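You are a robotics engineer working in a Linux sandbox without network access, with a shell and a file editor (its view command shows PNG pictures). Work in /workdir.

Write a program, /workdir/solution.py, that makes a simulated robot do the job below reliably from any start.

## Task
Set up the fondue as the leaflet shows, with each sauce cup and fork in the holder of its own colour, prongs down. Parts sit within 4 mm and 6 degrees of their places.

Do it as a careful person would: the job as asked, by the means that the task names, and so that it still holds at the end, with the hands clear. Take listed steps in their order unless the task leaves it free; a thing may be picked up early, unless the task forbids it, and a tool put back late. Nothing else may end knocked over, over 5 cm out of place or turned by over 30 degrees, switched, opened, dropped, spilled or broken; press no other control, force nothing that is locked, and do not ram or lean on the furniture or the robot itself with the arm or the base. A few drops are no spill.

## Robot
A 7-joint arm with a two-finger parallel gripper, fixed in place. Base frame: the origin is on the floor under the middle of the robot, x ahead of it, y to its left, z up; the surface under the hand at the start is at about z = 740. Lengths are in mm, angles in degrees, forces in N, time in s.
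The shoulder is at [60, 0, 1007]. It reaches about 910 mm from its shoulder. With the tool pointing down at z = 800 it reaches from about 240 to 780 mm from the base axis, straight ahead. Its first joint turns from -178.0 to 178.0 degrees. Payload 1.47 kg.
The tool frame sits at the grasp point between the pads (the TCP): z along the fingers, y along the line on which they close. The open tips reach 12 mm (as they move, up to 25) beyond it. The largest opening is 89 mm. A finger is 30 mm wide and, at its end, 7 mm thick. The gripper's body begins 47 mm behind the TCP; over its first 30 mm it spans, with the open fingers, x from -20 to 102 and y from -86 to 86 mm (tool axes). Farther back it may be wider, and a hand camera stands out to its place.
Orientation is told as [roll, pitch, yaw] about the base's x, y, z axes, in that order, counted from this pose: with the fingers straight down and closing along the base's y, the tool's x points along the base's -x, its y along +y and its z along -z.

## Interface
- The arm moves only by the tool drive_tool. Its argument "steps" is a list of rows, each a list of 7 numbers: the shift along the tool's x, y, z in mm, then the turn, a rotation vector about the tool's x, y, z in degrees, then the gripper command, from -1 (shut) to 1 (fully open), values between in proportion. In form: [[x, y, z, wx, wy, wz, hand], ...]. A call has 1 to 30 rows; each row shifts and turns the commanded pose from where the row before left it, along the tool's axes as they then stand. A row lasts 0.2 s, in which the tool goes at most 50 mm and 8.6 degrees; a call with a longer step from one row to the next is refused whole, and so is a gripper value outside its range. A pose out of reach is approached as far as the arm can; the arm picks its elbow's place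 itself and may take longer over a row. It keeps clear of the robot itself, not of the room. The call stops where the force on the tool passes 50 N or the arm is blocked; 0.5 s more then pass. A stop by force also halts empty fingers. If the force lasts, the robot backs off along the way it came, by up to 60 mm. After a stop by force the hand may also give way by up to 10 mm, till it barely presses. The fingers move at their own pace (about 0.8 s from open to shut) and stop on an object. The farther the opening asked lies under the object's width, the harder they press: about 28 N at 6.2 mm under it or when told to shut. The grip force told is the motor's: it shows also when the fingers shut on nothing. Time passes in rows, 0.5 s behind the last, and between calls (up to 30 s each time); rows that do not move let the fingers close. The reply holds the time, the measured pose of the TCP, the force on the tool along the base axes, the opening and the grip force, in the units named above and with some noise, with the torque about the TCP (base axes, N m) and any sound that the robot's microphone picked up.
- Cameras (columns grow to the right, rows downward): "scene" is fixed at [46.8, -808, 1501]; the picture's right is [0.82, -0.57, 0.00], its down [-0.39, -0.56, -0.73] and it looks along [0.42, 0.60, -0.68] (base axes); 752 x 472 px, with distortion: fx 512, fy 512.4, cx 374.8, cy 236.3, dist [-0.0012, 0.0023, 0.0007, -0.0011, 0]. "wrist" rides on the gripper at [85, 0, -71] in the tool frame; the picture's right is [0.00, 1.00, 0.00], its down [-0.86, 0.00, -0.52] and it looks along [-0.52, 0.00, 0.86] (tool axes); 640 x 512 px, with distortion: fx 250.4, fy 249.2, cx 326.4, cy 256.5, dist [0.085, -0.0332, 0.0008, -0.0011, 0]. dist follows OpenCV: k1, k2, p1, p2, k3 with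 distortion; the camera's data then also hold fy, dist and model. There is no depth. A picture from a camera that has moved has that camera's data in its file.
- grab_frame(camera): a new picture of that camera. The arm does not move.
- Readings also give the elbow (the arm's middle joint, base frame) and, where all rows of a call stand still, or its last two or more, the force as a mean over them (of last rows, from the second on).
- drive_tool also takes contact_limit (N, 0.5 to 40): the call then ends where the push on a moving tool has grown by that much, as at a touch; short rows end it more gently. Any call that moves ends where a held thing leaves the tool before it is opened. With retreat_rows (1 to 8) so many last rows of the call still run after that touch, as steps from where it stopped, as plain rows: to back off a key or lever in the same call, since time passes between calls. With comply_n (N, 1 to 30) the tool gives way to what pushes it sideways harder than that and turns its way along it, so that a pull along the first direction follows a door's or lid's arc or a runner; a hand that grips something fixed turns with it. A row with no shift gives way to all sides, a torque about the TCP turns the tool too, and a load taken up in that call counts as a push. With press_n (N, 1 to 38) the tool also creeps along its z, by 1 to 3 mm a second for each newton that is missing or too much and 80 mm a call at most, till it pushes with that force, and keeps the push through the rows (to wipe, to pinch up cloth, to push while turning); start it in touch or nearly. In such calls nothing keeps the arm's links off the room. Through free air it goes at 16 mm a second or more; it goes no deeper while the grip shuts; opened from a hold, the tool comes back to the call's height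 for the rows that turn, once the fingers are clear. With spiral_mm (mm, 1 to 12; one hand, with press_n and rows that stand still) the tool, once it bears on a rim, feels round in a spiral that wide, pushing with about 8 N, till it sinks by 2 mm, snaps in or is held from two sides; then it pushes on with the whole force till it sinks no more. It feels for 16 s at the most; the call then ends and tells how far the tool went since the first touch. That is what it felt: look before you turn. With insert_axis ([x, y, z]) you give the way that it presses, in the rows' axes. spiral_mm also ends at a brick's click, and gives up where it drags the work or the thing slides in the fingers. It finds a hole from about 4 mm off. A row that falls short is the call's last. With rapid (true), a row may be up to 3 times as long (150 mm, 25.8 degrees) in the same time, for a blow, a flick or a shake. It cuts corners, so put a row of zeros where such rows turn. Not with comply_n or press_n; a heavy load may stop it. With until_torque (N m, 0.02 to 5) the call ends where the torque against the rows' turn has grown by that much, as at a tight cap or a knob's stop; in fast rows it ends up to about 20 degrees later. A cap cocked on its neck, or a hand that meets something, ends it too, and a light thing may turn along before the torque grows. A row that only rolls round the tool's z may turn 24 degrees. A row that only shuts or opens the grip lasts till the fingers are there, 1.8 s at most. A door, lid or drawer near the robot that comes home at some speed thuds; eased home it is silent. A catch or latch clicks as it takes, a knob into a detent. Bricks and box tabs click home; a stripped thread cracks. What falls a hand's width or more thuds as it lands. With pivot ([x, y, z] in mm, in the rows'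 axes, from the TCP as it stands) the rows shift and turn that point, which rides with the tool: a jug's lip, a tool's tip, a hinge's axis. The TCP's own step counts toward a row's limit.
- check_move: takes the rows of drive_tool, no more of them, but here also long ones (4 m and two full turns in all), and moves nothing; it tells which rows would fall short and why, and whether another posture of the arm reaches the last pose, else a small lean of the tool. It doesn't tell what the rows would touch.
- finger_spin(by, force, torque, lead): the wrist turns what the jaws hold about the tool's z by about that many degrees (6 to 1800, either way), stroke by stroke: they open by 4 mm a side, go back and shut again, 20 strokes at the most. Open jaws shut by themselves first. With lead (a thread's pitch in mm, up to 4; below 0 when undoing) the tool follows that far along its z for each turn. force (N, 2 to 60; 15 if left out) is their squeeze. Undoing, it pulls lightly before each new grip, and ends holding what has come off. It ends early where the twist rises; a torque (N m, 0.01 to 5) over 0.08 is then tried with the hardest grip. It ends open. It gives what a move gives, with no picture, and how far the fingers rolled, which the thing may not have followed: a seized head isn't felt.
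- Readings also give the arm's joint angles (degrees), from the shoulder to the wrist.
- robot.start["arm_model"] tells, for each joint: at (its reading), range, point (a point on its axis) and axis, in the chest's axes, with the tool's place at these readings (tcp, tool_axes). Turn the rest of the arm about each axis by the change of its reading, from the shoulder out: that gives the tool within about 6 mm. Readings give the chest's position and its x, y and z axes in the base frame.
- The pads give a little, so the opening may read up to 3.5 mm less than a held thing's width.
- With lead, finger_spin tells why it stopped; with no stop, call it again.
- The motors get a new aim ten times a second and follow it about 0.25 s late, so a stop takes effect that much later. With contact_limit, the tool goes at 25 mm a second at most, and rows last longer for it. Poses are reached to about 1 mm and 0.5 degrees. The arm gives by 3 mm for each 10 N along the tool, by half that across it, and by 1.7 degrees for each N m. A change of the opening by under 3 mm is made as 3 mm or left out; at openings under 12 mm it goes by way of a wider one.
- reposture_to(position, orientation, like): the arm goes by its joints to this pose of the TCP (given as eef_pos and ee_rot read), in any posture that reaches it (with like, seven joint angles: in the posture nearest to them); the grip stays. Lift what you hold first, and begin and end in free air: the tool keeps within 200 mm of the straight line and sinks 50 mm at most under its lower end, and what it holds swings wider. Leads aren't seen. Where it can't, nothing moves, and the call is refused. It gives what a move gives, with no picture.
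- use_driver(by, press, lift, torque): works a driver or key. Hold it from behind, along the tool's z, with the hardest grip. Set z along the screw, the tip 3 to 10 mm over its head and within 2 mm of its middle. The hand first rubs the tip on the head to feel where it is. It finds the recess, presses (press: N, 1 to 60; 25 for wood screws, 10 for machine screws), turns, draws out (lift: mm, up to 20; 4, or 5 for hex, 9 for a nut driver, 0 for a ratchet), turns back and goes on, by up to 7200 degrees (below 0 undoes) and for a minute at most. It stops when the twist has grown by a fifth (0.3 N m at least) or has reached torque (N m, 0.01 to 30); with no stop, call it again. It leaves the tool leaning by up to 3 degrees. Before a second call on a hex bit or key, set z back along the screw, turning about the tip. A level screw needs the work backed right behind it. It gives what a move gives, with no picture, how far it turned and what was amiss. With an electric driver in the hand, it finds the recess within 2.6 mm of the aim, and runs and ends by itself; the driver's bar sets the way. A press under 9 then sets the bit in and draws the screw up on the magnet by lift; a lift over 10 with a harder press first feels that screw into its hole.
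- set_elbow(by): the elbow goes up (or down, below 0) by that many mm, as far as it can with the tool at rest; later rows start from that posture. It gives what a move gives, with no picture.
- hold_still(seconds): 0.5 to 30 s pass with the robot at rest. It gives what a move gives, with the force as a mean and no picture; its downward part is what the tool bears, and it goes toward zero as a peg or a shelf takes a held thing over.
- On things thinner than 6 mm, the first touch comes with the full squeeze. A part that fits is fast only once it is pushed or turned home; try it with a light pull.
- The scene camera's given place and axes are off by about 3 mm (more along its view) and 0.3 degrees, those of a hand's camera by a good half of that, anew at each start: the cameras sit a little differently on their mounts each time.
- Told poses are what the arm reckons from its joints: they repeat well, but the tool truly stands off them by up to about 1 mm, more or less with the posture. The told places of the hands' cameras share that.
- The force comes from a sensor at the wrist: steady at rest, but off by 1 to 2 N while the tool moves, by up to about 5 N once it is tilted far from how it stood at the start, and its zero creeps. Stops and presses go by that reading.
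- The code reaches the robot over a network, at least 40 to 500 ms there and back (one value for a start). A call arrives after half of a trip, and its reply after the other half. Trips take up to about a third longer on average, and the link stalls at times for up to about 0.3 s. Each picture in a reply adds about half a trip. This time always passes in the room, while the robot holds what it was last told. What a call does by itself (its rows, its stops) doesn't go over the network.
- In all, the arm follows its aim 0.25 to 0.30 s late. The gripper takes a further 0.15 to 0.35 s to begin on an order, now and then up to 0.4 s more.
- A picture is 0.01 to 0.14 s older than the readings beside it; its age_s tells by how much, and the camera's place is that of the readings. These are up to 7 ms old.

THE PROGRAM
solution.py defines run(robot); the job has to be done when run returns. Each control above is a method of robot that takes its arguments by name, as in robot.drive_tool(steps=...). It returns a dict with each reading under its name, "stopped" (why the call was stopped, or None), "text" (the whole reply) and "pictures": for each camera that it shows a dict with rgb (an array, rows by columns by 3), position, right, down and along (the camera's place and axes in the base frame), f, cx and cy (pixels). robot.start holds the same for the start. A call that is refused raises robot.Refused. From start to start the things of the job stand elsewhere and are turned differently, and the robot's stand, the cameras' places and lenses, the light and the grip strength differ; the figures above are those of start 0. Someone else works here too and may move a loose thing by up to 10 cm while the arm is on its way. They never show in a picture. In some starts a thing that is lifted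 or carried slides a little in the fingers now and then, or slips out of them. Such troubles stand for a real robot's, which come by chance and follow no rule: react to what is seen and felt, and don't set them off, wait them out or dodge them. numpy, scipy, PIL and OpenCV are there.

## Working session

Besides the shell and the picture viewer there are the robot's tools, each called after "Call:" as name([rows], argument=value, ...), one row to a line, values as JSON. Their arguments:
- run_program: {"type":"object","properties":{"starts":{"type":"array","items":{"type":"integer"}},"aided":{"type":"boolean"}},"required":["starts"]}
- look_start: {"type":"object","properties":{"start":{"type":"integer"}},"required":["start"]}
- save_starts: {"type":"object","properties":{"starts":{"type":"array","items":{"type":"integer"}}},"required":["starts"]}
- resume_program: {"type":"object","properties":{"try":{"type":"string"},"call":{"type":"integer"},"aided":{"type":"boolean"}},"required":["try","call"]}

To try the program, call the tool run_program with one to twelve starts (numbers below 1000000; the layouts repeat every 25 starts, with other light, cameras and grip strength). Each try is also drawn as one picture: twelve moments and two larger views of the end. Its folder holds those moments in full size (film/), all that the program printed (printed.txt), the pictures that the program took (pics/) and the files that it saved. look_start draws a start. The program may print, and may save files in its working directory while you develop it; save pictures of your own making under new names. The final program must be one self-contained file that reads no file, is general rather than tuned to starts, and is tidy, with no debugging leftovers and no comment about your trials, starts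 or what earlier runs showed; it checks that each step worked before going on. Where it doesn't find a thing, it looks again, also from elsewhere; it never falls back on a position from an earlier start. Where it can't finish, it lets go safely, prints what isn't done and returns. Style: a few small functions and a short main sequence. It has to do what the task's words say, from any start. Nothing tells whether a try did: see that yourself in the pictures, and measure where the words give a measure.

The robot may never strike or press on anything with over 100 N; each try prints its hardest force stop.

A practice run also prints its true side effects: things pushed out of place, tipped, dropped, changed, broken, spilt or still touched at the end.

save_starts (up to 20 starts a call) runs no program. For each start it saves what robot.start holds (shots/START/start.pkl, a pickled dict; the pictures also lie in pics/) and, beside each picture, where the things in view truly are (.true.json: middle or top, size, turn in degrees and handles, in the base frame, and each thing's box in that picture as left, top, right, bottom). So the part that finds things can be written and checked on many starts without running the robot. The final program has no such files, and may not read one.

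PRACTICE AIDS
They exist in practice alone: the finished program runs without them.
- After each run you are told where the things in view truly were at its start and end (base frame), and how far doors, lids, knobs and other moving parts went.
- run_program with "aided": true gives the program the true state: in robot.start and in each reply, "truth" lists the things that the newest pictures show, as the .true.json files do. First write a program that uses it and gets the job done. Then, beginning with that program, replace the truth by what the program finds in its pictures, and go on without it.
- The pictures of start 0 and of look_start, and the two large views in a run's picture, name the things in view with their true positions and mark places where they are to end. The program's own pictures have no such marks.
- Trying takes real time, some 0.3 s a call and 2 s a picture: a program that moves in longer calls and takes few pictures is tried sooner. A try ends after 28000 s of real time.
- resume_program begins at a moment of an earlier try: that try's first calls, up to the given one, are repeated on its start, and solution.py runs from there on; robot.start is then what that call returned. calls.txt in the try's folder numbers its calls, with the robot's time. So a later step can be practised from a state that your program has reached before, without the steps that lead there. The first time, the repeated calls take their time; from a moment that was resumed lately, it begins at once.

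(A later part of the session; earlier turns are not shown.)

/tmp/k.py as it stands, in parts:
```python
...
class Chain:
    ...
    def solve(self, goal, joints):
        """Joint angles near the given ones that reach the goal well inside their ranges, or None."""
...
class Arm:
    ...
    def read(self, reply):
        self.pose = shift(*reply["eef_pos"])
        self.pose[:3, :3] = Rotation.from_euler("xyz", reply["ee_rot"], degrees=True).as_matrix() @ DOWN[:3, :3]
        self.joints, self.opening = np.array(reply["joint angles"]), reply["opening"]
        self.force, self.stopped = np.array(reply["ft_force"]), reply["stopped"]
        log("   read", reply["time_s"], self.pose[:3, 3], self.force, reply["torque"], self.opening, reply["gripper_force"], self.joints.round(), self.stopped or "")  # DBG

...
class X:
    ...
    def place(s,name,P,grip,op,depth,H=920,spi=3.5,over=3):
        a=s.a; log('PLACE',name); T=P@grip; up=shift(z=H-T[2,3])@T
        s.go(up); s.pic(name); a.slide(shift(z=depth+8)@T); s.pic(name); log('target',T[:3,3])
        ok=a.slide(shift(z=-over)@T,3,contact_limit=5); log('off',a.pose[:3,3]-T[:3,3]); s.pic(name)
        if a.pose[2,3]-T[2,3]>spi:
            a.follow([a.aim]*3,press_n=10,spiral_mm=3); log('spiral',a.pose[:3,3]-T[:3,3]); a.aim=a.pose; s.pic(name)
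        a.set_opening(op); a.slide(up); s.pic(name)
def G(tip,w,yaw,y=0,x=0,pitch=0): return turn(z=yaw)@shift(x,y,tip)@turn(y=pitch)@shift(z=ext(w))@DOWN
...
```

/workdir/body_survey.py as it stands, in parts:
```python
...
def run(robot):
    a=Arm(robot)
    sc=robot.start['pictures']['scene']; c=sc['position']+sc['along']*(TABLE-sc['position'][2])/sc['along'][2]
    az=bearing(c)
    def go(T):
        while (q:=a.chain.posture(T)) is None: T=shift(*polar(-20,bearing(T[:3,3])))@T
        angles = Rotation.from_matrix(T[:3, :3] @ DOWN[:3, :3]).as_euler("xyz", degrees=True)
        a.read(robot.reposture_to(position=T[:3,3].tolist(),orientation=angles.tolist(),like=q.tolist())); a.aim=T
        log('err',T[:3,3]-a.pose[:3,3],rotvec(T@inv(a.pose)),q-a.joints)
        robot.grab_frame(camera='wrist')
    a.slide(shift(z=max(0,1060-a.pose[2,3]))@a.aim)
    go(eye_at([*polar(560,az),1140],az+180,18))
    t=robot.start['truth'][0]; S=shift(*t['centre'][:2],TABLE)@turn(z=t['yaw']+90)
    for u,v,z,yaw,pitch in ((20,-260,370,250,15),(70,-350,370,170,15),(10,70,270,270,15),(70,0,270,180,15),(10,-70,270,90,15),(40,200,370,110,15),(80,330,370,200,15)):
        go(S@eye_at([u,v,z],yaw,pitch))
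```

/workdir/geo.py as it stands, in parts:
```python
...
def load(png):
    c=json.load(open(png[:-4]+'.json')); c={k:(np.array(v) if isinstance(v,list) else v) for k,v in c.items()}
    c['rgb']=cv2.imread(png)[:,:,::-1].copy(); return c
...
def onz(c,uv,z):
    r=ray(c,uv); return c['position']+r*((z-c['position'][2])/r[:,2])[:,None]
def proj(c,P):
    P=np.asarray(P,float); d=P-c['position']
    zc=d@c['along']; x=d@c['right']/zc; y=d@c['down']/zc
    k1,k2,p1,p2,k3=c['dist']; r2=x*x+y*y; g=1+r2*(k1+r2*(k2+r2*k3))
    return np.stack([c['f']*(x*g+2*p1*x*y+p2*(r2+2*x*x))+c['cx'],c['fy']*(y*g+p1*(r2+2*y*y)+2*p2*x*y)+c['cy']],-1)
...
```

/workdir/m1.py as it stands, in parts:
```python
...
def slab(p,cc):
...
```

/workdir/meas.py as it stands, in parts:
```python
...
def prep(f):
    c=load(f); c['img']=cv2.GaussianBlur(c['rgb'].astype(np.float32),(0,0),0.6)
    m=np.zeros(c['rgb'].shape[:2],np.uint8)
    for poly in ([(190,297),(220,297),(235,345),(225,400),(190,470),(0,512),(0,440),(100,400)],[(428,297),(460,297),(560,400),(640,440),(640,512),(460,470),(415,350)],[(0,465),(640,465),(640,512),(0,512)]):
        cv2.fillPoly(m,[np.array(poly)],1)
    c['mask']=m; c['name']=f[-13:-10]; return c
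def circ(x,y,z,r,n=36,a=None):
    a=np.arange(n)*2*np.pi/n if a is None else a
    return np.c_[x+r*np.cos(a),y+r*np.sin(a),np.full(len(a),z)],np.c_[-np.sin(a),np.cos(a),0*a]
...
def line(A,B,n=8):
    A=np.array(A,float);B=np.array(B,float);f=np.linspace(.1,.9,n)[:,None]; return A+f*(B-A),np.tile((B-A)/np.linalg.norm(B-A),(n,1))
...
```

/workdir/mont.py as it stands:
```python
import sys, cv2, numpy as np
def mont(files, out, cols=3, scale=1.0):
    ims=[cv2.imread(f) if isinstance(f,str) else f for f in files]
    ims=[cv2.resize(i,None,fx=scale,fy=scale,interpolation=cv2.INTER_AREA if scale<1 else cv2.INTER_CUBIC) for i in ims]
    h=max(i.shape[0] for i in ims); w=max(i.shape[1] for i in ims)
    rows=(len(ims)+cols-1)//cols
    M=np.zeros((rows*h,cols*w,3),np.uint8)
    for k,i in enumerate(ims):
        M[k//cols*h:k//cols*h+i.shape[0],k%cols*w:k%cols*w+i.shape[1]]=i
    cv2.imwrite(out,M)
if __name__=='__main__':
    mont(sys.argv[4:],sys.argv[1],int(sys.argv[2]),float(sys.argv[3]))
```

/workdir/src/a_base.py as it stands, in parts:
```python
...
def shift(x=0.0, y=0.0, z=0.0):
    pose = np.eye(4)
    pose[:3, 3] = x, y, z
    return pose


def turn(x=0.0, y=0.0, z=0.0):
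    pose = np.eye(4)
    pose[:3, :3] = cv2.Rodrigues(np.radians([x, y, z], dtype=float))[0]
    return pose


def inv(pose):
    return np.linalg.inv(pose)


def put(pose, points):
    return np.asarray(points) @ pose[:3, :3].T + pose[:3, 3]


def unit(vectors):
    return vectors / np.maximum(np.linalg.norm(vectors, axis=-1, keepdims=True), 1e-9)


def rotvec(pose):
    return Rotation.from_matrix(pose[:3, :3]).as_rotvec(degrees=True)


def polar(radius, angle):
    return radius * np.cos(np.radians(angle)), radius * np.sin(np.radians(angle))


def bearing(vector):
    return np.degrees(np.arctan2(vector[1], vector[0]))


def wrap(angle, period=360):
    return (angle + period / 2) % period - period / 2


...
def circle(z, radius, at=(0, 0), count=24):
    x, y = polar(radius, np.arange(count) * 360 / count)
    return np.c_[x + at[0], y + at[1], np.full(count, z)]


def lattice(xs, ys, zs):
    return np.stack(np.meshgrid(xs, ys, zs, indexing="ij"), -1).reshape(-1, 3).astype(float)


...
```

View /workdir/v/a.png

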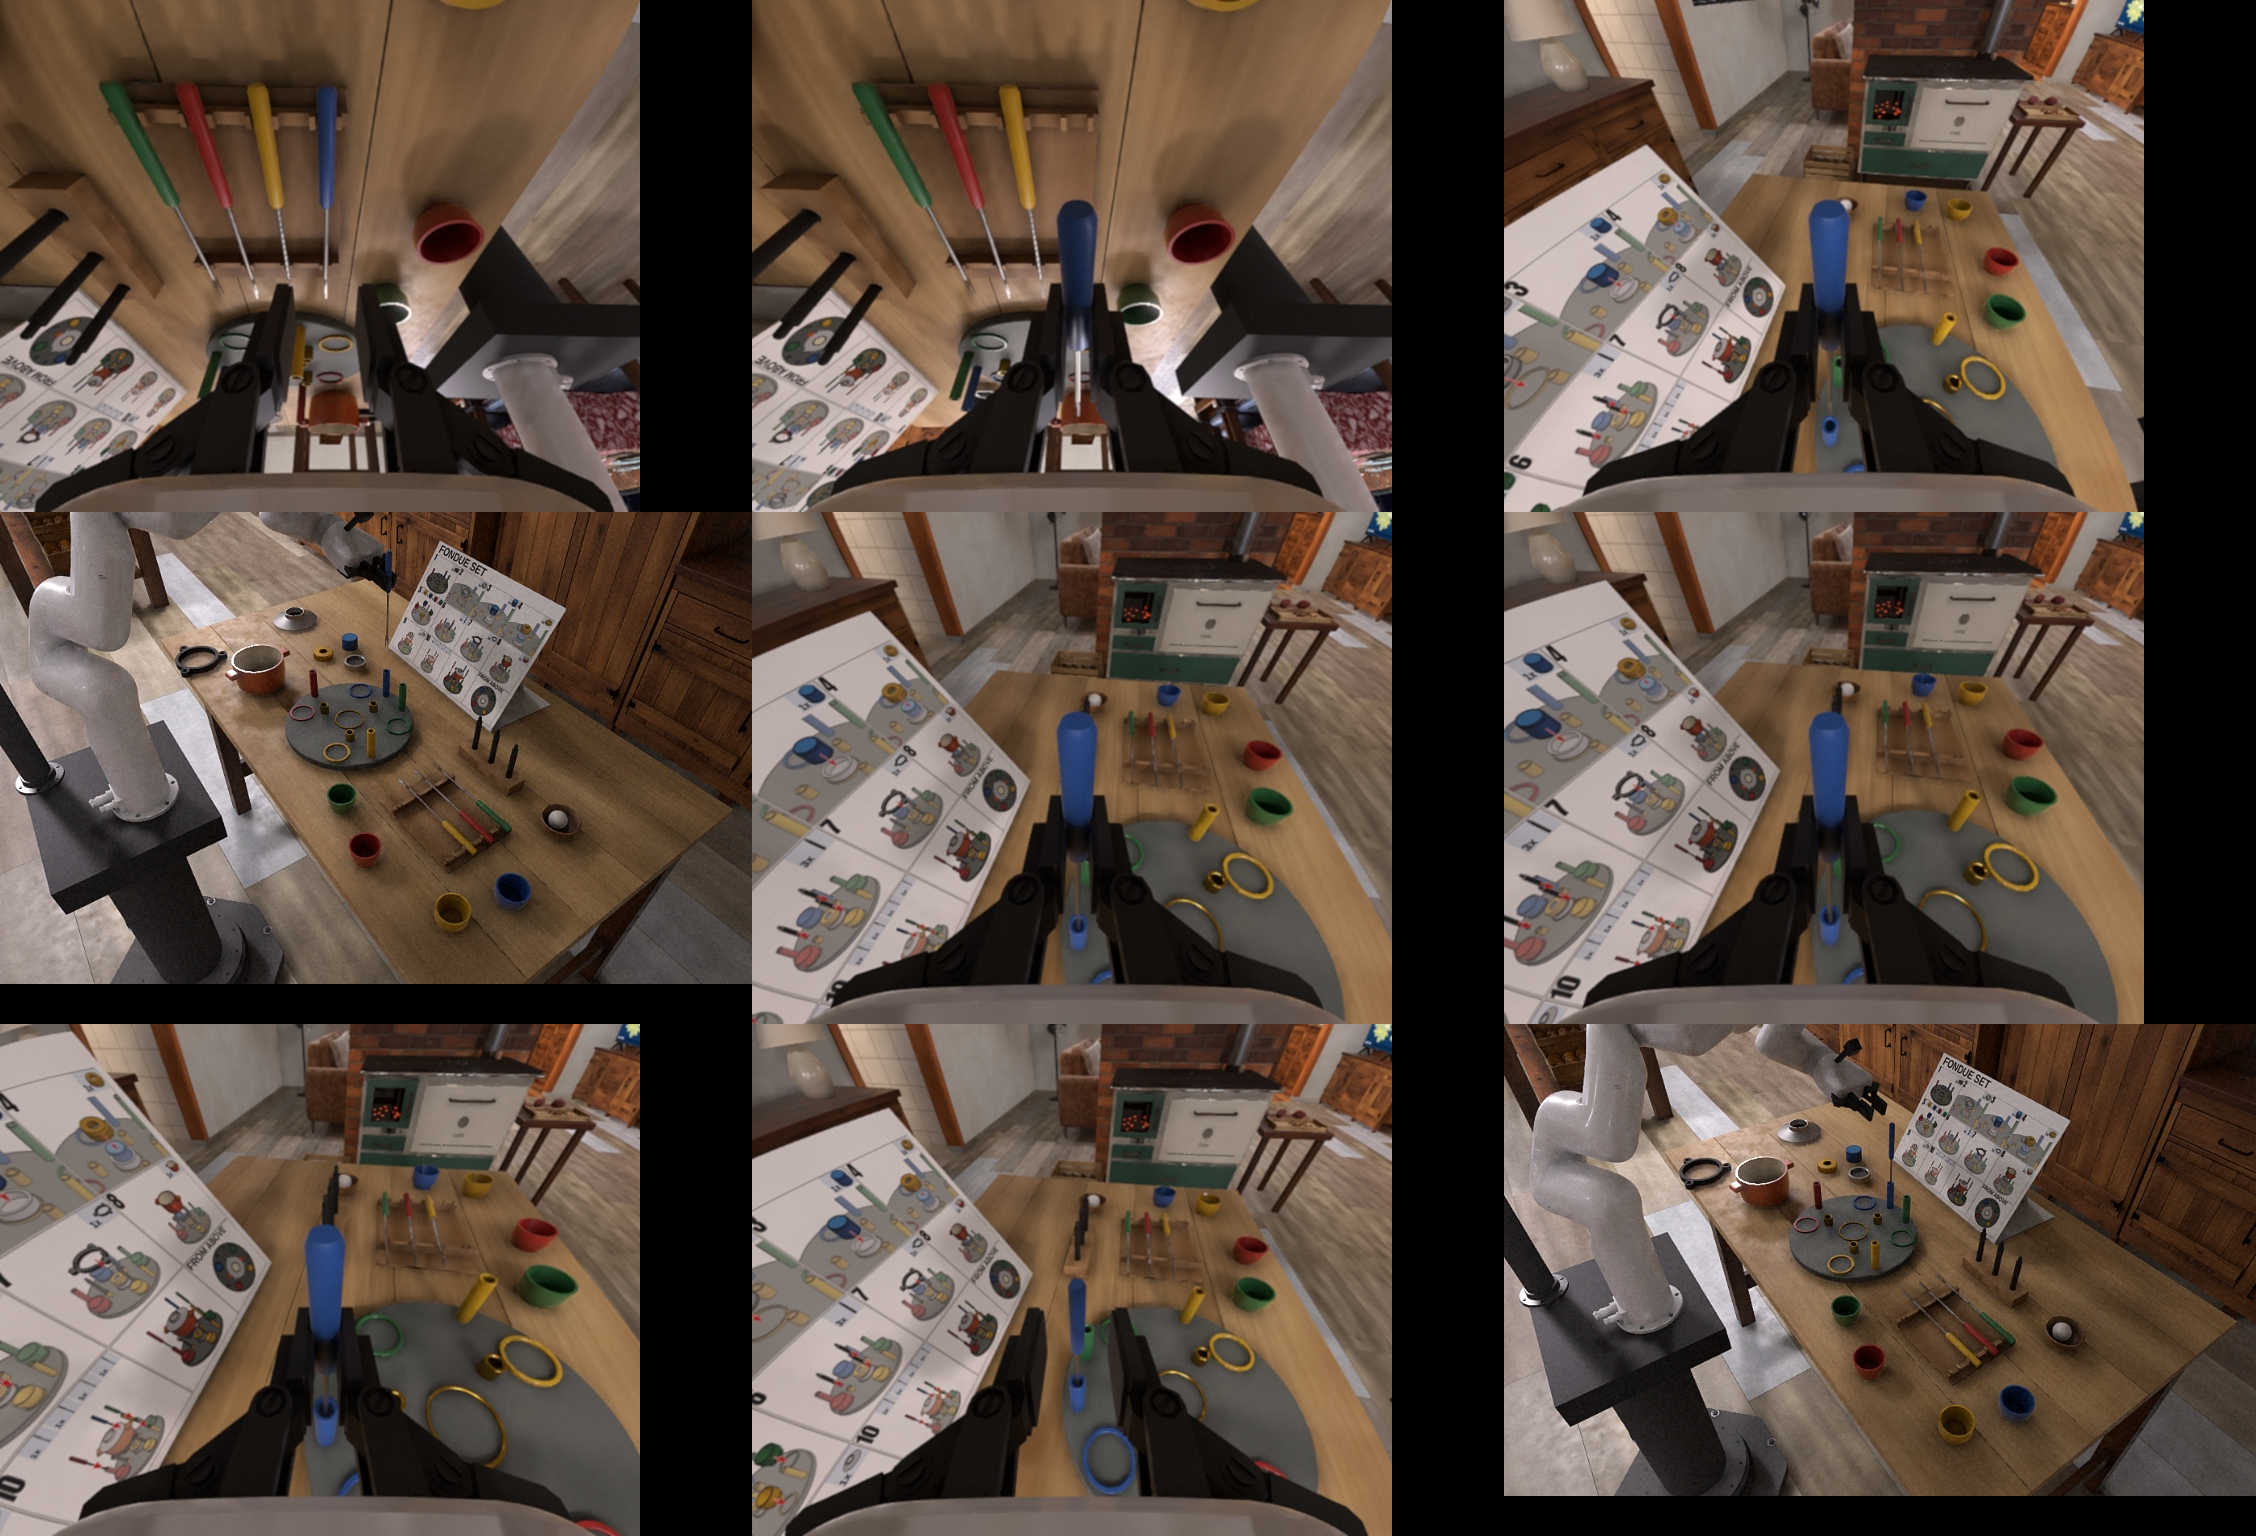

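```bash
cd /workdir
cat > col.py <<'EOF'
from meas import *
import json
D={}
def add(k,c,P,wb,med):
    q=proj(c,P); qi=np.round(q).astype(int); ok=(qi[:,0]>2)&(qi[:,0]<637)&(qi[:,1]>2)&(qi[:,1]<508)
    ok[ok]&=c['mask'][qi[ok,1],qi[ok,0]]==0
    if ok.mean()<1: return
    px=c['img'][qi[:,1],qi[:,0]]*wb
    h=cv2.cvtColor(px[None].astype(np.float32),cv2.COLOR_RGB2HSV)[0]; h[:,2]/=med; h[:,0]=(h[:,0]+60)%360-60
    D.setdefault(k,[]).append(h)
for d in sorted(glob.glob('runs/008_start*')):
    n=int(d.split('start')[1])%25; T=json.load(open(f'shots/{n}/pics/000_scene.true.json'))['things']
    C=[prep(f) for f in sorted(glob.glob(d+'/pics/*wrist.png'))[1:]]
    s=T[0]; P=circ(*s['centre'][:2],758,88,60)[0]; q=np.round(proj(C[0],P)).astype(int); g=np.median(C[0]['img'][q[:,1],q[:,0]],0); wb=g.mean()/g
    print(d,g.round(),[int(np.median(c['img'].max(2)[c['mask']==0])) for c in C])
    for c in C:
        med=np.median((c['img']*wb).max(2)[c['mask']==0])
        add('slab',c,P,wb,med); add('wood',c,circ(*s['centre'][:2],740,175,a=np.radians(s['yaw']+90+np.arange(-30,30,5)))[0],wb,med)
        for t in T[1:]:
            x,y=t['centre'][:2]; nm=t['name']; a=np.radians(t['yaw']+90)
            if 'sauce' in nm: add(nm,c,np.r_[circ(x,y,775,26,12)[0],circ(x,y,765,22,12)[0]],wb,med)
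            if nm=='burner cup': add(nm,c,np.r_[circ(x,y,757,26,12)[0],circ(x,y,757,14,12)[0]],wb,med)
            if 'tin' in nm: add(nm,c,np.r_[circ(x,y,772,14,12)[0],circ(x,y,755,18,12)[0]],wb,med)
            if 'crown' in nm: add(nm,c,circ(x,y,757,19,12)[0],wb,med)
            if 'guard' in nm: add(nm,c,circ(x,y,752,50,24)[0],wb,med)
            if nm=='fondue pot': add(nm,c,circ(x,y,814,60,24)[0],wb,med)
            if 'leg' in nm: add(nm,c,line([x,y,770],[x,y,835])[0],wb,med)
            if 'ring' in nm: add(nm,c,circ(x-10.5*np.cos(a),y-10.5*np.sin(a),750,51.5,24)[0],wb,med)
            if 'fork' in nm: add(nm,c,np.array([[x+s_*np.cos(a),y+s_*np.sin(a),762] for s_ in range(-100,-30,8)]),wb,med)
np.set_printoptions(precision=2,suppress=True,linewidth=200)
for k,v in D.items():
    v=np.concatenate(v); p=np.percentile(v,[3,15,50,85,97],axis=0); print(f'{k:20s} H',p[:,0].round(),'S',p[:,1],'V',p[:,2])
EOF
python3 col.py
```

```text
runs/008_start101 [54. 54. 53.] [94, 92, 97, 95, 91, 96, 115, 118]
runs/008_start103 [47. 52. 52.] [91, 84, 90, 83, 82, 84, 93, 107]
runs/008_start105 [54. 58. 54.] [93, 101, 94, 95, 100, 89, 111, 113]
runs/008_start106 [66. 72. 68.] [115, 100, 99, 106, 101, 99, 114, 138]
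runs/008_start110 [67. 66. 66.] [117, 101, 99, 107, 101, 100, 112, 123]
runs/008_start111 [68. 70. 68.] [111, 108, 115, 124, 121, 118, 137, 154]
runs/008_start114 [84. 79. 70.] [127, 112, 115, 131, 108, 125, 144, 147]
runs/008_start117 [51. 49. 49.] [92, 91, 91, 106, 95, 97, 103, 113]
runs/008_start118 [61. 65. 66.] [113, 115, 102, 104, 104, 103, 119, 127]
runs/008_start119 [66. 63. 60.] [115, 104, 99, 102, 103, 117, 124, 130]
runs/008_start121 [69. 72. 71.] [116, 94, 102, 90, 94, 94, 107, 121]
runs/008_start123 [71. 64. 55.] [123, 113, 122, 107, 100, 119, 136, 125]
slab                 H [-24.  34. 196. 240. 275.] S [0.01 0.02 0.06 0.45 0.68] V [0.4  0.55 0.68 0.89 1.2 ]
wood                 H [27. 28. 30. 32. 33.] S [0.4  0.44 0.47 0.51 0.53] V [0.8  0.88 1.02 1.16 1.27]
burner cup           H [-51. -23.  15. 260. 291.] S [0.03 0.05 0.09 0.15 0.29] V [0.32 0.39 0.58 1.16 1.83]
burner crown         H [24. 36. 38. 40. 57.] S [0.2  0.59 0.77 0.84 0.88] V [0.51 0.6  0.78 1.86 2.44]
iron leg             H [-35.  -2.  16.  25. 261.] S [0.06 0.11 0.24 0.36 0.44] V [0.21 0.24 0.29 0.33 0.37]
fondue pot           H [ 7. 13. 16. 20. 27.] S [0.22 0.45 0.58 0.68 0.73] V [0.63 0.91 1.06 1.2  1.47]
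blue sauce cup       H [  9. 220. 224. 231. 260.] S [0.13 0.28 0.57 0.86 0.93] V [0.25 0.38 0.69 0.91 1.09]
blue fondue fork     H [221. 222. 224. 227. 235.] S [0.35 0.49 0.58 0.62 0.65] V [0.71 0.8  0.93 1.08 1.18]
yellow fondue fork   H [37. 38. 40. 42. 43.] S [0.64 0.7  0.76 0.8  0.82] V [1.08 1.18 1.34 1.45 1.58]
green sauce cup      H [ 43.  84. 119. 130. 137.] S [0.26 0.3  0.39 0.72 0.81] V [0.16 0.24 0.6  0.8  1.08]
yellow sauce cup     H [29. 36. 40. 42. 44.] S [0.47 0.65 0.79 0.94 0.99] V [0.41 0.64 0.97 1.24 1.43]
splash guard         H [-45.  -8.  26. 253. 285.] S [0.03 0.06 0.1  0.23 0.47] V [0.47 0.55 0.84 1.82 2.33]
red sauce cup        H [-1.  0.  3.  8. 20.] S [0.43 0.57 0.7  0.91 0.98] V [0.3  0.44 0.81 1.03 1.17]
fuel tin             H [211. 212. 213. 225. 234.] S [0.29 0.56 0.64 0.66 0.67] V [0.37 0.78 1.11 1.23 1.37]
pot ring             H [-49.  -7. 244. 275. 292.] S [0.04 0.06 0.09 0.14 0.35] V [0.12 0.26 0.48 0.64 0.79]
```

```bash
cd /workdir && cat > src/b_shapes.py <<'EOF'


# ---------------------------------------------------------------- what things look like

# hue and its tolerance, least and most saturation, least and most brightness (1 is the picture's median)
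COLOURS = {"blue": (222, 30, 0.25, 2, 0.1, 9), "green": (120, 50, 0.2, 2, 0.1, 9), "red": (1, 10, 0.4, 2, 0.1, 9),
           "orange": (15, 9, 0.35, 2, 0.4, 9), "yellow": (41, 8, 0.6, 2, 0.2, 9), "steel": (0, 999, -1, 0.27, 0.25, 9),
           "iron": (0, 999, -1, 0.45, -1, 0.62), "white": (0, 999, -1, 0.22, 0.85, 9)}


class Shape:
    """Edges, colours and bulk of a thing in its own frame, whose z points up from the middle of its foot."""

    def __init__(self):
        self.edges, self.walls, self.bulk, self.coats = np.zeros((0, 9)), np.zeros((0, 6)), np.zeros((0, 3)), []

    def rims(self, z, *radii, at=(0, 0), top=True):
        """Adds circular edges that are seen from above, or else from outside."""
        for radius in radii:
            points = circle(z, radius, at, int(12 + radius / 2))
            outward = unit(points - [*at, z])
            facing = np.tile([0, 0, 1], (len(points), 1)) if top else outward
            self.edges = np.r_[self.edges, np.c_[points, np.cross([0, 0, 1], outward), facing]]
        return self

    def turned(self, *profile, at=(0, 0)):
        """Adds a round wall through the given (z, radius) pairs."""
        for (z0, r0), (z1, r1) in zip(profile, profile[1:]):
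            count = int(np.hypot(z1 - z0, r1 - r0) / 6) + 2
            for z, radius in np.linspace((z0, r0), (z1, r1), count):
                self.solid(circle(z, radius, at, int(radius) + 2))
            for z, radius in np.linspace((z0, r0), (z1, r1), count + 2)[1:-1]:
                self.walls = np.r_[self.walls, [[*at, z, radius, (r1 - r0) / (z1 - z0), side] for side in (-1, 1)]]
        return self

    def border(self, *corners):
        for a, b in zip(np.array(corners), np.array(corners[1:])):
            points = np.linspace(a, b, int(np.sqrt(np.linalg.norm(b - a))) + 2)[1:-1]
            self.edges = np.r_[self.edges, np.c_[points, np.tile([*unit(b - a), 0, 0, 1], (len(points), 1))]]
        return self

    def solid(self, points):
        self.bulk = np.r_[self.bulk, points]
        return self

    def coat(self, colour, inside, outside=None):
        """Adds points that show the colour, and points around them that do not."""
        self.coats.append((colour, np.vstack(inside), None if outside is None else np.vstack(outside)))
        return self

    def outline(self, eye):
        """Points and directions of the edges and silhouettes that can be seen from the eye."""
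        edges = self.edges[(unit(eye - self.edges[:, :3]) * self.edges[:, 6:]).sum(1) > 0.05]
        x, y, z, radius, slope, side = self.walls.T
        cosine = (radius + slope * (eye[2] - z)) / np.hypot(eye[0] - x, eye[1] - y)
        angle = np.arctan2(eye[1] - y, eye[0] - x) + side * np.arccos(np.clip(cosine, -1, 1))
        c, s = np.cos(angle), np.sin(angle)
        walls = np.c_[x + radius * c, y + radius * s, z, slope * c, slope * s, np.ones(len(z))]
        return np.hsplit(np.r_[edges[:, :6], walls[abs(cosine) < 0.9]], 2)


SLAB_TOP = 18
SOCKETS = [polar(65, angle) for angle in (0, 120, 240)]
HOLDERS = {"yellow": polar(111, -135), "blue": polar(111, 45), "red": polar(111, 135), "green": polar(111, -45)}
TUBES = {"blue": polar(126, 15), "green": polar(126, -15), "red": polar(126, 100), "yellow": polar(126, -100)}


def slab_shape():
    shape = Shape().rims(16, 144.6).rims(18.5, 30, 33.1).solid(circle(14, 143, count=120))
    for at in SOCKETS:
        shape.turned((18, 10), (39, 10), at=at).rims(39, 6.1, 10, at=at)
    for colour, at in HOLDERS.items():
        shape.solid(circle(21, 26, at)).rims(22.5, 23.3, 28, at=at)
        shape.coat(colour, [circle(22, 25.5, at, 8)], [circle(18, 14, at, 6)])
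    for colour, at in TUBES.items():
        shape.turned((18, 8.3), (87, 8.3), at=at).rims(86.7, 4.8, 8.3, at=at)
        shape.coat(colour, [lattice([at[0]], [at[1]], range(25, 90, 15))])
    return shape.coat("steel", [circle(18, 85, count=9)], [circle(0, 165, count=12)])


def burner_shape():
    shape = Shape().turned((0, 27), (17.3, 29.1)).rims(17.3, 22.8, 29.1)
    return shape.coat("steel", [circle(17, 26, count=12), circle(9, 12, count=6)], [circle(9, 39, count=12)])


def tin_shape():
    shape = Shape().turned((0, 22), (31.3, 22)).rims(0, 22, top=False).rims(31.3, 21.8).rims(32.3, 19)
    return shape.coat("blue", [circle(32, 15, count=9), circle(5, 17, count=9)], [circle(16, 34, count=12)])


def crown_shape():
    shape = Shape().turned((0, 26.6), (17.3, 25)).rims(0, 26.6, top=False).rims(17.3, 10.55, 25)
    return shape.coat("yellow", [circle(17, 21, count=12)], [circle(9, 36, count=12), circle(17, 4, count=4)])


def cup_shape(colour):
    shape = Shape().turned((0, 22.5), (35.6, 27.9)).rims(35.6, 24.7, 27.9)
    return shape.coat(colour, [circle(33, 24, count=12), circle(8, 18, count=6)], [circle(18, 40, count=12)])


def leg_shape():
    shape = Shape().turned((0, 5.8), (91, 5.8)).turned((94, 3.8), (103, 3.8)).rims(104, 3)
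    heights = range(20, 101, 10)
    return shape.coat("iron", [lattice([0], [0], heights)], [lattice([-11, 11], [-11, 11], [30, 60, 90, 120])])


def ring_shape():
    shape = Shape().turned((0, 55.7), (13, 55.7)).turned((0, 47.2), (13, 47.2)).rims(13, 47.2, 55.7)
    for at in SOCKETS:
        shape.turned((0, 11.4), (16, 11.4), at=at).rims(16, 5, 11.4, at=at)
    shape.coat("iron", [circle(8, 51.5, count=18)], [circle(8, 36, count=9), circle(8, 68, count=12)[np.arange(12) % 4 > 0]])
    return shape.coat("iron", [circle(12, 71, count=3)])


def pot_shape():
    shape = Shape().turned((5, 56.4), (74, 61)).rims(74, 57.7, 61.9)
    for side in (-1, 1):
        shape.border((62 * side, -15.4, 63), (85.6 * side, -15.4, 63), (85.6 * side, 15.4, 63), (62 * side, 15.4, 63))
        shape.solid(lattice(np.arange(66, 87, 6.5) * side, range(-15, 16, 6), [54, 63]))
    shape.coat("orange", [circle(72, 60, count=18)], [circle(74, 45, count=9), circle(40, 100, count=9)])
    return shape.coat("orange", [lattice([-78, 78], [-8, 8], [62])])


def guard_shape():
    shape = Shape().turned((6.5, 64), (22, 27.5), (31.7, 27.5)).rims(6.5, 64).rims(31.7, 25)
    return shape.coat("steel", [circle(9, 57, count=12), circle(17, 38, count=6)], [circle(5, 76, count=12)])


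def fork_shape(colour):
    shape = Shape().turned((0, 2), (133, 2)).turned((138, 6), (217, 6))
    shape.border((0, -3, 135), (0, 3, 135)).border((0, -3, 220), (0, 3, 220))
    return shape.coat(colour, [lattice([0], [0], range(139, 218, 6))], [lattice([0], [-14, 0, 14], [126, 229]), lattice([0], [-14, 14], [150, 177, 204])])


def leaflet_shape():
    tilted = shift(z=4) @ turn(y=-60)
    shape = Shape().border(*put(tilted, [(300, -210, 0), (0, -210, 0), (0, 210, 0), (300, 210, 0), (300, -210, 0)]))
    shape.solid(put(tilted, lattice(range(0, 301, 10), range(-210, 211, 10), [0])))
    inside = [lattice([6], range(-180, 181, 40), [0]), lattice(range(10, 200, 40), [-203, 203], [0])]
    outside = [lattice([-14], range(-180, 181, 40), [0]), lattice(range(0, 30, 10), [-225, 225], [0])]
    return shape.coat("white", [put(tilted, np.vstack(inside))], [put(tilted, np.vstack(outside))])


def bowl_shape():
    shape = Shape().turned((0, 25), (34, 40)).turned((34, 22), (52, 8)).rims(34, 40)
    return shape.coat("white", [circle(35, 11, count=9)], [circle(34, 35, count=9), circle(10, 60, count=9)])
EOF
cat > src/d_vision.py <<'EOF'


# ---------------------------------------------------------------- seeing

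def hand_boxes(opening):
    """Middles and half sizes of boxes around the hand, in the tool frame and mirrored in y."""
    side, tip = opening / 2, finger_reach(opening)
    spans = np.array([[-15, 15, side, side + 8, tip - 22, tip], [-15, 15, side, side + 18, tip - 55, tip - 22],
                      [-16, 16, side, side + 42, tip - 100, tip - 55], [-22, 25, 0, 52, -85, -47],
                      [-40, 40, 0, 52, -150, -77], [20, 102, 0, 16, -102, -62], [-55, 0, 0, 22, -130, -85]])
    return spans.reshape(-1, 3, 2)


def finger_reach(opening):
    return np.sqrt(55 ** 2 - (opening / 2 - 9) ** 2) - 30


def camera_pose(picture):
    pose = shift(*picture["position"])
    pose[:3, :3] = Rotation.from_matrix(np.c_[picture["right"], picture["down"], picture["along"]]).as_matrix()
    return pose


class Optics:
    """What is known of the wrist camera: its told place on the hand, the error of that, and its colour cast."""

    def __init__(self, start, tool):
        self.place = inv(tool) @ camera_pose(start["pictures"]["wrist"])
        self.error, self.balance = np.eye(4), np.ones(3)


class View:
    """One picture of the wrist camera."""

    def __init__(self, picture, optics, opening):
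        self.lens, self.optics, self.told = picture, optics, camera_pose(picture)
        self.tool = self.told @ inv(optics.place)
        self.image = cv2.GaussianBlur(np.asarray(picture["rgb"], np.float32), (0, 0), 0.6)
        self.hand = np.full(self.image.shape[:2], 5000, np.float32)
        for box in hand_boxes(opening)[:4]:
            for side in (-1, 1):
                pixels = self.pixels(put(self.tool, lattice(*box) * [1, side, 1]))[0]
                cv2.fillConvexPoly(self.hand, cv2.convexHull(pixels.astype(np.int32)), 0)
        self.hand[:4] = self.hand[-4:] = self.hand[:, :4] = self.hand[:, -4:] = 0
        self.free, self.maps = self.hand, {}

    def pose(self):
        return self.told @ self.optics.error

    def pixels(self, points):
        """Where the points lie in the picture, and how far ahead of the camera."""
        x, y, depth = np.moveaxis(put(inv(self.pose()), points), -1, 0)
        x, y = x / np.maximum(depth, 1), y / np.maximum(depth, 1)
        square = np.minimum(x * x + y * y, 3)
        k1, k2, p1, p2, k3 = self.lens["dist"]
        gain = 1 + square * (k1 + square * (k2 + square * k3)) + 2 * (p1 * y + p2 * x).clip(-0.1, 0.1)
        return np.stack([self.lens["f"] * (x * gain + p2 * square) + self.lens["cx"],
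                         self.lens["fy"] * (y * gain + p1 * square) + self.lens["cy"]], -1), depth

    def hide(self, points):
        """Takes what lies behind these points as unseen."""
        pixels, depth = self.pixels(points)
        self.free = np.full_like(self.hand, 5000)
        for i in np.argsort(-depth):
            if depth[i] > 20 and abs(pixels[i]).max() < 999:
                size = int(4.5 * self.lens["f"] / depth[i]) + 1
                cv2.circle(self.free, pixels[i].astype(int).tolist(), size, float(depth[i] + 8), -1)
        self.free = np.minimum(self.free, self.hand)

    def spots(self, points):
        """The points' pixel rows and columns, and which of them can be seen."""
        pixels, depth = self.pixels(points)
        column, row = np.moveaxis(np.clip(pixels + 0.5, 0, np.array(self.free.shape[::-1]) - 1).astype(int), -1, 0)
        return (row, column), (depth > 20) & (depth < self.free[row, column])

    def colour(self, name):
        """How well each pixel fits a colour, from 0 to 1."""
        if name not in self.maps:
            balanced = (self.image * self.optics.balance).astype(np.float32)
            hue, saturation, value = cv2.split(cv2.cvtColor(balanced, cv2.COLOR_RGB2HSV))
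            value /= np.median(value[self.hand > 0])
            middle, tolerance, pale, vivid, dark, bright = COLOURS[name]
            margin = np.minimum.reduce([(tolerance - abs(wrap(hue - middle))) / 5, (saturation - pale) / 0.1,
                                        (vivid - saturation) / 0.1, (value - dark) / 0.15, (bright - value) / 0.15])
            self.maps[name] = cv2.GaussianBlur(np.clip(margin + 0.5, 0, 1), (0, 0), 1)
        return self.maps[name]

    def match(self, shape, pose, reach):
        """For the shape's visible edge points: the nearest edge within reach pixels, its normal and its strength."""
        points, along = shape.outline((inv(pose) @ self.pose())[:3, 3])
        seen = self.spots(put(pose, points))[1]
        points, along = points[seen], along[seen]
        start = self.pixels(put(pose, points))[0]
        normal = unit(self.pixels(put(pose, points + 0.1 * along))[0] - start)[:, ::-1] * [-1, 1]
        if not len(points):
            return points, start, normal, np.zeros(0)
        steps = np.arange(-reach - 1, reach + 1.1, 0.25)
        across = (start[:, None] + steps[:, None] * normal[:, None]).astype(np.float32)
        profile = cv2.remap(self.image, across[..., 0], across[..., 1], cv2.INTER_CUBIC, borderMode=cv2.BORDER_REPLICATE)
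        change = np.linalg.norm(profile[:, 4:] - profile[:, :-4], axis=2)
        before, here, after, steps = change[:, :-2], change[:, 1:-1], change[:, 2:], steps[3:-3]
        peaks = here * (here >= before) * (here > after)
        best = np.arange(len(points)), (peaks * np.exp(-1.4 * (steps / reach) ** 2)).argmax(1)
        offset = steps[best[1]] + ((before - after) / np.minimum(before - 2 * here + after, -1e-3) / 8)[best].clip(-0.2, 0.2)
        return points, start + offset[:, None] * normal, normal, peaks[best] ** 2 / (peaks[best] ** 2 + 36)


def coverage(views, colour, points):
    """The share of the colour at the points (last but one axis), and in how many views' worth they are seen."""
    total = count = 0
    for view in views:
        spots, seen = view.spots(points)
        total, count = total + (view.colour(colour)[spots] * seen).mean(-1), count + seen.mean(-1)
    return total / (count + 0.1), count


def likeness(shape, views, poses):
    """How well the shape's colours fit the views at each of the poses, up to 1."""
    score = 0
    for colour, inside, outside in shape.coats:
        score = score + coverage(views, colour, put(poses, inside))[0]
        if outside is not None:
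            score = score - coverage(views, colour, put(poses, outside))[0]
    return score / len(shape.coats)


def fit(shape, views, pose, spread, frame=None, reaches=(6, 4, 2, 2)):
    """Draws the pose onto the edges in the views; also gives the share of edges that agree.

    spread tells how far it may shift along and turn about the frame's axes. Six more values free the camera's mount.
    """
    frame = shift(*put(pose, shape.bulk.mean(0))) if frame is None else frame
    optics, error, spread = views[0].optics, views[0].optics.error, np.r_[spread, np.zeros(12 - len(spread))]

    def moved(state):
        change = state * spread
        optics.error = error @ shift(*change[6:9]) @ turn(*change[9:])
        return frame @ shift(*change[:3]) @ turn(*change[3:6]) @ inv(frame) @ pose

    def misfit(state):
        trial = moved(state)
        return np.concatenate([((view.pixels(put(trial, points))[0] - edge) * normal).sum(1)
                               for view, (points, edge, normal, _) in zip(views, matches)])

    state = np.zeros(12)
    for reach in reaches:
        matches = [view.match(shape, moved(state), reach) for view in views]
        strength = np.concatenate([match[3] for match in matches])
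        residual = misfit(state)
        slopes = np.array([100 * (misfit(state + step / 100) - residual) if step @ spread else 0 * residual
                           for step in np.eye(12)])
        for _ in range(4):
            weighted = slopes * strength / (1 + (residual / (0.25 * reach)) ** 2)
            step = -np.linalg.solve(weighted @ slopes.T + np.eye(12), weighted @ residual + state)
            state, residual = state + step, residual + step @ slopes
    return moved(state), (strength * np.exp(-residual ** 2)).sum() / (len(strength) + 5)


FLAT = (20, 20, 0, 0, 0, 10)


def search(shape, views, rest, middle, reach):
    """The best pose of a shape that rests as given within reach of a point, and its score."""
    random = np.random.default_rng(0)
    colour, inside, _ = shape.coats[0]
    rest = shift(*-put(rest, inside[0])[:2]) @ rest

    def poses(places):
        stack = np.tile(np.eye(4), (len(places), 1, 1))
        stack[:, :3, :3] = Rotation.from_rotvec(places * [0, 0, 1], degrees=True).as_matrix()
        stack[:, :2, 3] = places[:, :2]
        return stack @ rest

    places = random.uniform(-1, 1, (100000, 3)) * [reach, reach, 180] + [*middle[:2], 0]
    hits = coverage(views, colour, np.c_[places[:, :2], np.full(len(places), put(rest, inside[0])[2])][:, None])[0]
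    places = places[np.argsort(-hits - random.uniform(0, 0.6, len(hits)))[:6000]]
    scores = likeness(shape, views, poses(places))
    for size in np.geomspace(12, 1, 24):
        best = np.argsort(-scores)[:int(40 + 3 * size ** 2)]
        places, scores = places[best], scores[best]
        trials = places + random.normal(0, size, places.shape) * [1, 1, 1.5]
        trial_scores = likeness(shape, views, poses(trials))
        places, scores = np.where((trial_scores > scores)[:, None], trials, places), np.maximum(trial_scores, scores)
    found = []
    while len(found) < 4 and len(places):
        best = places[scores.argmax()]
        pose, agreement = fit(shape, views, poses(best[None])[0], FLAT)
        found.append((pose, agreement * likeness(shape, views, pose)))
        apart = np.linalg.norm(places - best, axis=1) > 12
        places, scores = places[apart], scores[apart]
    return max(found, key=lambda candidate: candidate[1])
EOF
python3 - <<'EOF'
s=open('src/a_base.py').read()
s=s.replace("    return np.asarray(points) @ pose[:3, :3].T + pose[:3, 3]","    \"\"\"Points given in a frame, as they lie when that frame has this pose (or each of several).\"\"\"\n    moved = np.asarray(points, float) @ np.swapaxes(pose[..., :3, :3], -1, -2)\n    return moved + (pose[:3, 3] if pose.ndim == 2 else pose[:, None, :3, 3])")
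open('src/a_base.py','w').write(s)
EOF
cat > dev.py <<'EOF'
import glob, json, pickle, time, sys, os
for f in ('a_base','b_shapes','c_arm','d_vision'): exec(compile(open(f'/workdir/src/{f}.py').read(),f,'exec'))
from geo import load
from mont import mont
np.set_printoptions(precision=2,suppress=True,linewidth=200)
def log(*a): pass
def truth(n): return json.load(open(f'/workdir/shots/{n%25}/pics/000_scene.true.json'))['things']
def optics_for(d):
    o=Optics.__new__(Optics); o.place=np.eye(4); o.place[:3,3]=85,0,-71; o.place[:3,:3]=np.array([[0,1,0],[-.8571,0,-.5152],[-.5152,0,.8571]]).T
    o.error,o.balance=np.eye(4),np.ones(3); return o
def overlay(view,items,crop=None,sc=2,gain=1.3,mask=False):
    im=np.clip(255*(view.lens['rgb'][:,:,::-1]/255*gain)**0.8,0,255).astype(np.uint8)
    if mask: im[cv2.Canny((view.free<4999).astype(np.uint8)*255,50,100)>0]=(0,0,255)
    o=np.zeros(2); size=(640*sc,512*sc)
    if crop is not None: o=view.pixels(np.array(crop[0],float))[0]-crop[1]; size=(2*crop[1]*sc,)*2
    im=cv2.warpAffine(im,np.array([[sc,0,-sc*o[0]],[0,sc,-sc*o[1]]]),tuple(map(int,size)),flags=cv2.INTER_CUBIC)
    for shape,pose in items:
        P=put(pose,shape.outline((inv(pose)@view.pose())[:3,3])[0]); P=P[view.spots(P)[1]]
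        for q in view.pixels(P)[0]: cv2.circle(im,tuple(np.round((q-o)*sc*16).astype(int).tolist()),20,(255,255,0),-1,cv2.LINE_AA,4)
    return im
EOF
cat > t1.py <<'EOF'
from dev import *
LYING=shift(z=762)@turn(y=-90)
def job(d):
    n=int(d.split('start')[1]); T=truth(n); o=optics_for(d); out=[]
    V=[View(load(f),o,88.8) for f in sorted(glob.glob(d+'/pics/*wrist.png'))[1:]]
    t0=time.time(); slab=slab_shape(); S,q=search(slab,V[:1],shift(z=740),V[0].told[:2,3],400)
    g=np.median(V[0].image[V[0].spots(put(S,circle(18,88,count=60)))[0]],0); o.balance=g.mean()/g; V[0].maps={}
    S,a=fit(slab,[V[0],*V[3:6]],S,(*FLAT,1.5,1.5,2.5,.2,.2,.2),reaches=(6,4,3,2,2,1.5))
    out.append(f'{n} slab {q:.2f} {a:.2f} {S[:2,3]-T[0]["centre"][:2]} {bearing(S[:3,0])-T[0]["yaw"]-90:.1f} {o.error[:3,3]} {rotvec(o.error)}')
    hid=put(S,slab.bulk); items=[(slab,S)]; line=''
    up=shift(z=740)
    for name,shape,rest in [('leaflet',leaflet_shape(),up),('fondue pot',pot_shape(),up),('guard',guard_shape(),up),('ring',ring_shape(),up),('burner cup',burner_shape(),up),('tin',tin_shape(),up),('crown',crown_shape(),up)]+[(c+' sauce',cup_shape(c),up) for c in HOLDERS]+[(c+' fondue',fork_shape(c),LYING) for c in HOLDERS]+[('leg',leg_shape(),shift(z=746))]*3+[('bowl',bowl_shape(),up)]:
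        for v in V: v.hide(hid)
        P,q=search(shape,V,rest,S[:2,3],750); items.append((shape,P))
        c=put(P,(shape.bulk.min(0)+shape.bulk.max(0))/2)
        e=[np.hypot(*(c[:2]-t['centre'][:2])) for t in T if name in t['name']]
        for v in V: v.hide(np.r_[hid,put(P,shape.bulk)])
        q2=search(shape,V,rest,S[:2,3],750)[1] if len(sys.argv)>1 else 0
        line+=f' {name[:8]} {q:.2f}/{q2:.2f} e{min(e) if e else -1:.1f};'
        hid=np.r_[hid,put(P,shape.bulk)]
    out.append(line+f' t={time.time()-t0:.0f}')
    for v in V: v.free=v.hand
    mont([overlay(V[i],items,sc=1.5,mask=True) for i in (0,2,6,7)],f'v/s{n}.png',2)
    return '\n'.join(out)
if __name__=='__main__':
    from multiprocessing import Pool
    cv2.setNumThreads(0)
    for r in Pool(2).imap(job,sorted(glob.glob('runs/008_start*'))[:int(os.environ.get('N',12))]): print(r,flush=True)
EOF
export OMP_NUM_THREADS=1 OPENBLAS_NUM_THREADS=1; N=4 python3 t1.py 1
```

```text
101 slab 0.58 0.72 [-0.81  0.19] 0.0 [-0.76  3.7   0.13] [-0.11  0.03  0.19]
 leaflet 0.35/0.27 e-1.0; fondue p 0.43/0.53 e0.9; guard 0.61/0.61 e1.7; ring 0.18/0.18 e384.7; burner c 0.63/0.67 e1.2; tin 0.63/0.60 e0.4; crown 0.48/0.50 e1.2; yellow s 0.50/0.60 e1.0; blue sau 0.48/0.55 e2.1; red sauc 0.47/0.54 e1.0; green sa 0.42/0.47 e0.5; yellow f 0.55/0.52 e8.8; blue fon 0.45/0.67 e138.1; red fond 0.63/0.62 e-1.0; green fo 0.58/0.58 e-1.0; leg 0.59/0.60 e0.4; leg 0.60/0.58 e0.4; leg 0.58/0.49 e0.9; bowl 0.26/0.24 e-1.0; t=17
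103 slab 0.47 0.70 [0.34 0.29] -0.1 [ 1.22  0.21 -2.67] [-0.    0.14  0.22]
 leaflet 0.64/0.76 e-1.0; fondue p 0.46/0.55 e1.3; guard 0.73/0.72 e0.2; ring 0.46/0.12 e18.3; burner c 0.63/0.65 e0.4; tin 0.66/0.66 e1.1; crown 0.56/0.57 e1.3; yellow s 0.43/0.53 e0.5; blue sau 0.59/0.62 e0.5; red sauc 0.41/0.50 e0.6; green sa 0.47/0.55 e0.3; yellow f 0.47/0.47 e142.8; blue fon 0.43/0.27 e137.2; red fond 0.47/0.40 e-1.0; green fo 0.59/0.58 e-1.0; leg 0.64/0.56 e0.2; leg 0.56/0.57 e0.4; leg 0.57/0.56 e0.4; bowl 0.25/0.13 e-1.0; t=18
105 slab 0.56 0.72 [0.57 0.01] 0.5 [-0.16  0.23  0.29] [-0.03 -0.05  0.23]
 leaflet 0.45/0.71 e-1.0; fondue p 0.41/0.46 e0.4; guard 0.68/0.67 e0.2; ring 0.48/0.49 e18.8; burner c 0.61/0.65 e0.7; tin 0.60/0.61 e1.0; crown 0.62/0.63 e0.6; yellow s 0.45/0.62 e0.6; blue sau 0.54/0.65 e0.7; red sauc 0.49/0.62 e0.5; green sa 0.50/0.58 e0.3; yellow f 0.56/0.58 e0.9; blue fon 0.60/0.61 e1.1; red fond 0.56/0.47 e-1.0; green fo 0.51/0.48 e-1.0; leg 0.59/0.57 e0.4; leg 0.57/0.57 e0.5; leg 0.57/0.49 e0.7; bowl 0.25/0.15 e-1.0; t=18
106 slab 0.58 0.76 [-0.4  0.9] 0.4 [ 1.59  0.64 -0.84] [-0.1   0.32  0.1 ]
 leaflet 0.33/0.62 e-1.0; fondue p 0.56/0.64 e1.2; guard 0.69/0.69 e0.7; ring 0.23/0.18 e335.6; burner c 0.62/0.66 e0.8; tin 0.70/0.72 e0.8; crown 0.64/0.67 e0.8; yellow s 0.44/0.63 e0.7; blue sau 0.62/0.69 e0.2; red sauc 0.50/0.67 e0.9; green sa 0.51/0.60 e0.3; yellow f 0.64/0.64 e2.3; blue fon 0.66/0.66 e2.0; red fond 0.45/0.45 e-1.0; green fo 0.67/0.67 e-1.0; leg 0.52/0.23 e1.1; leg 0.23/0.53 e503.3; leg 0.53/0.53 e0.9; bowl 0.32/0.19 e-1.0; t=18
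```

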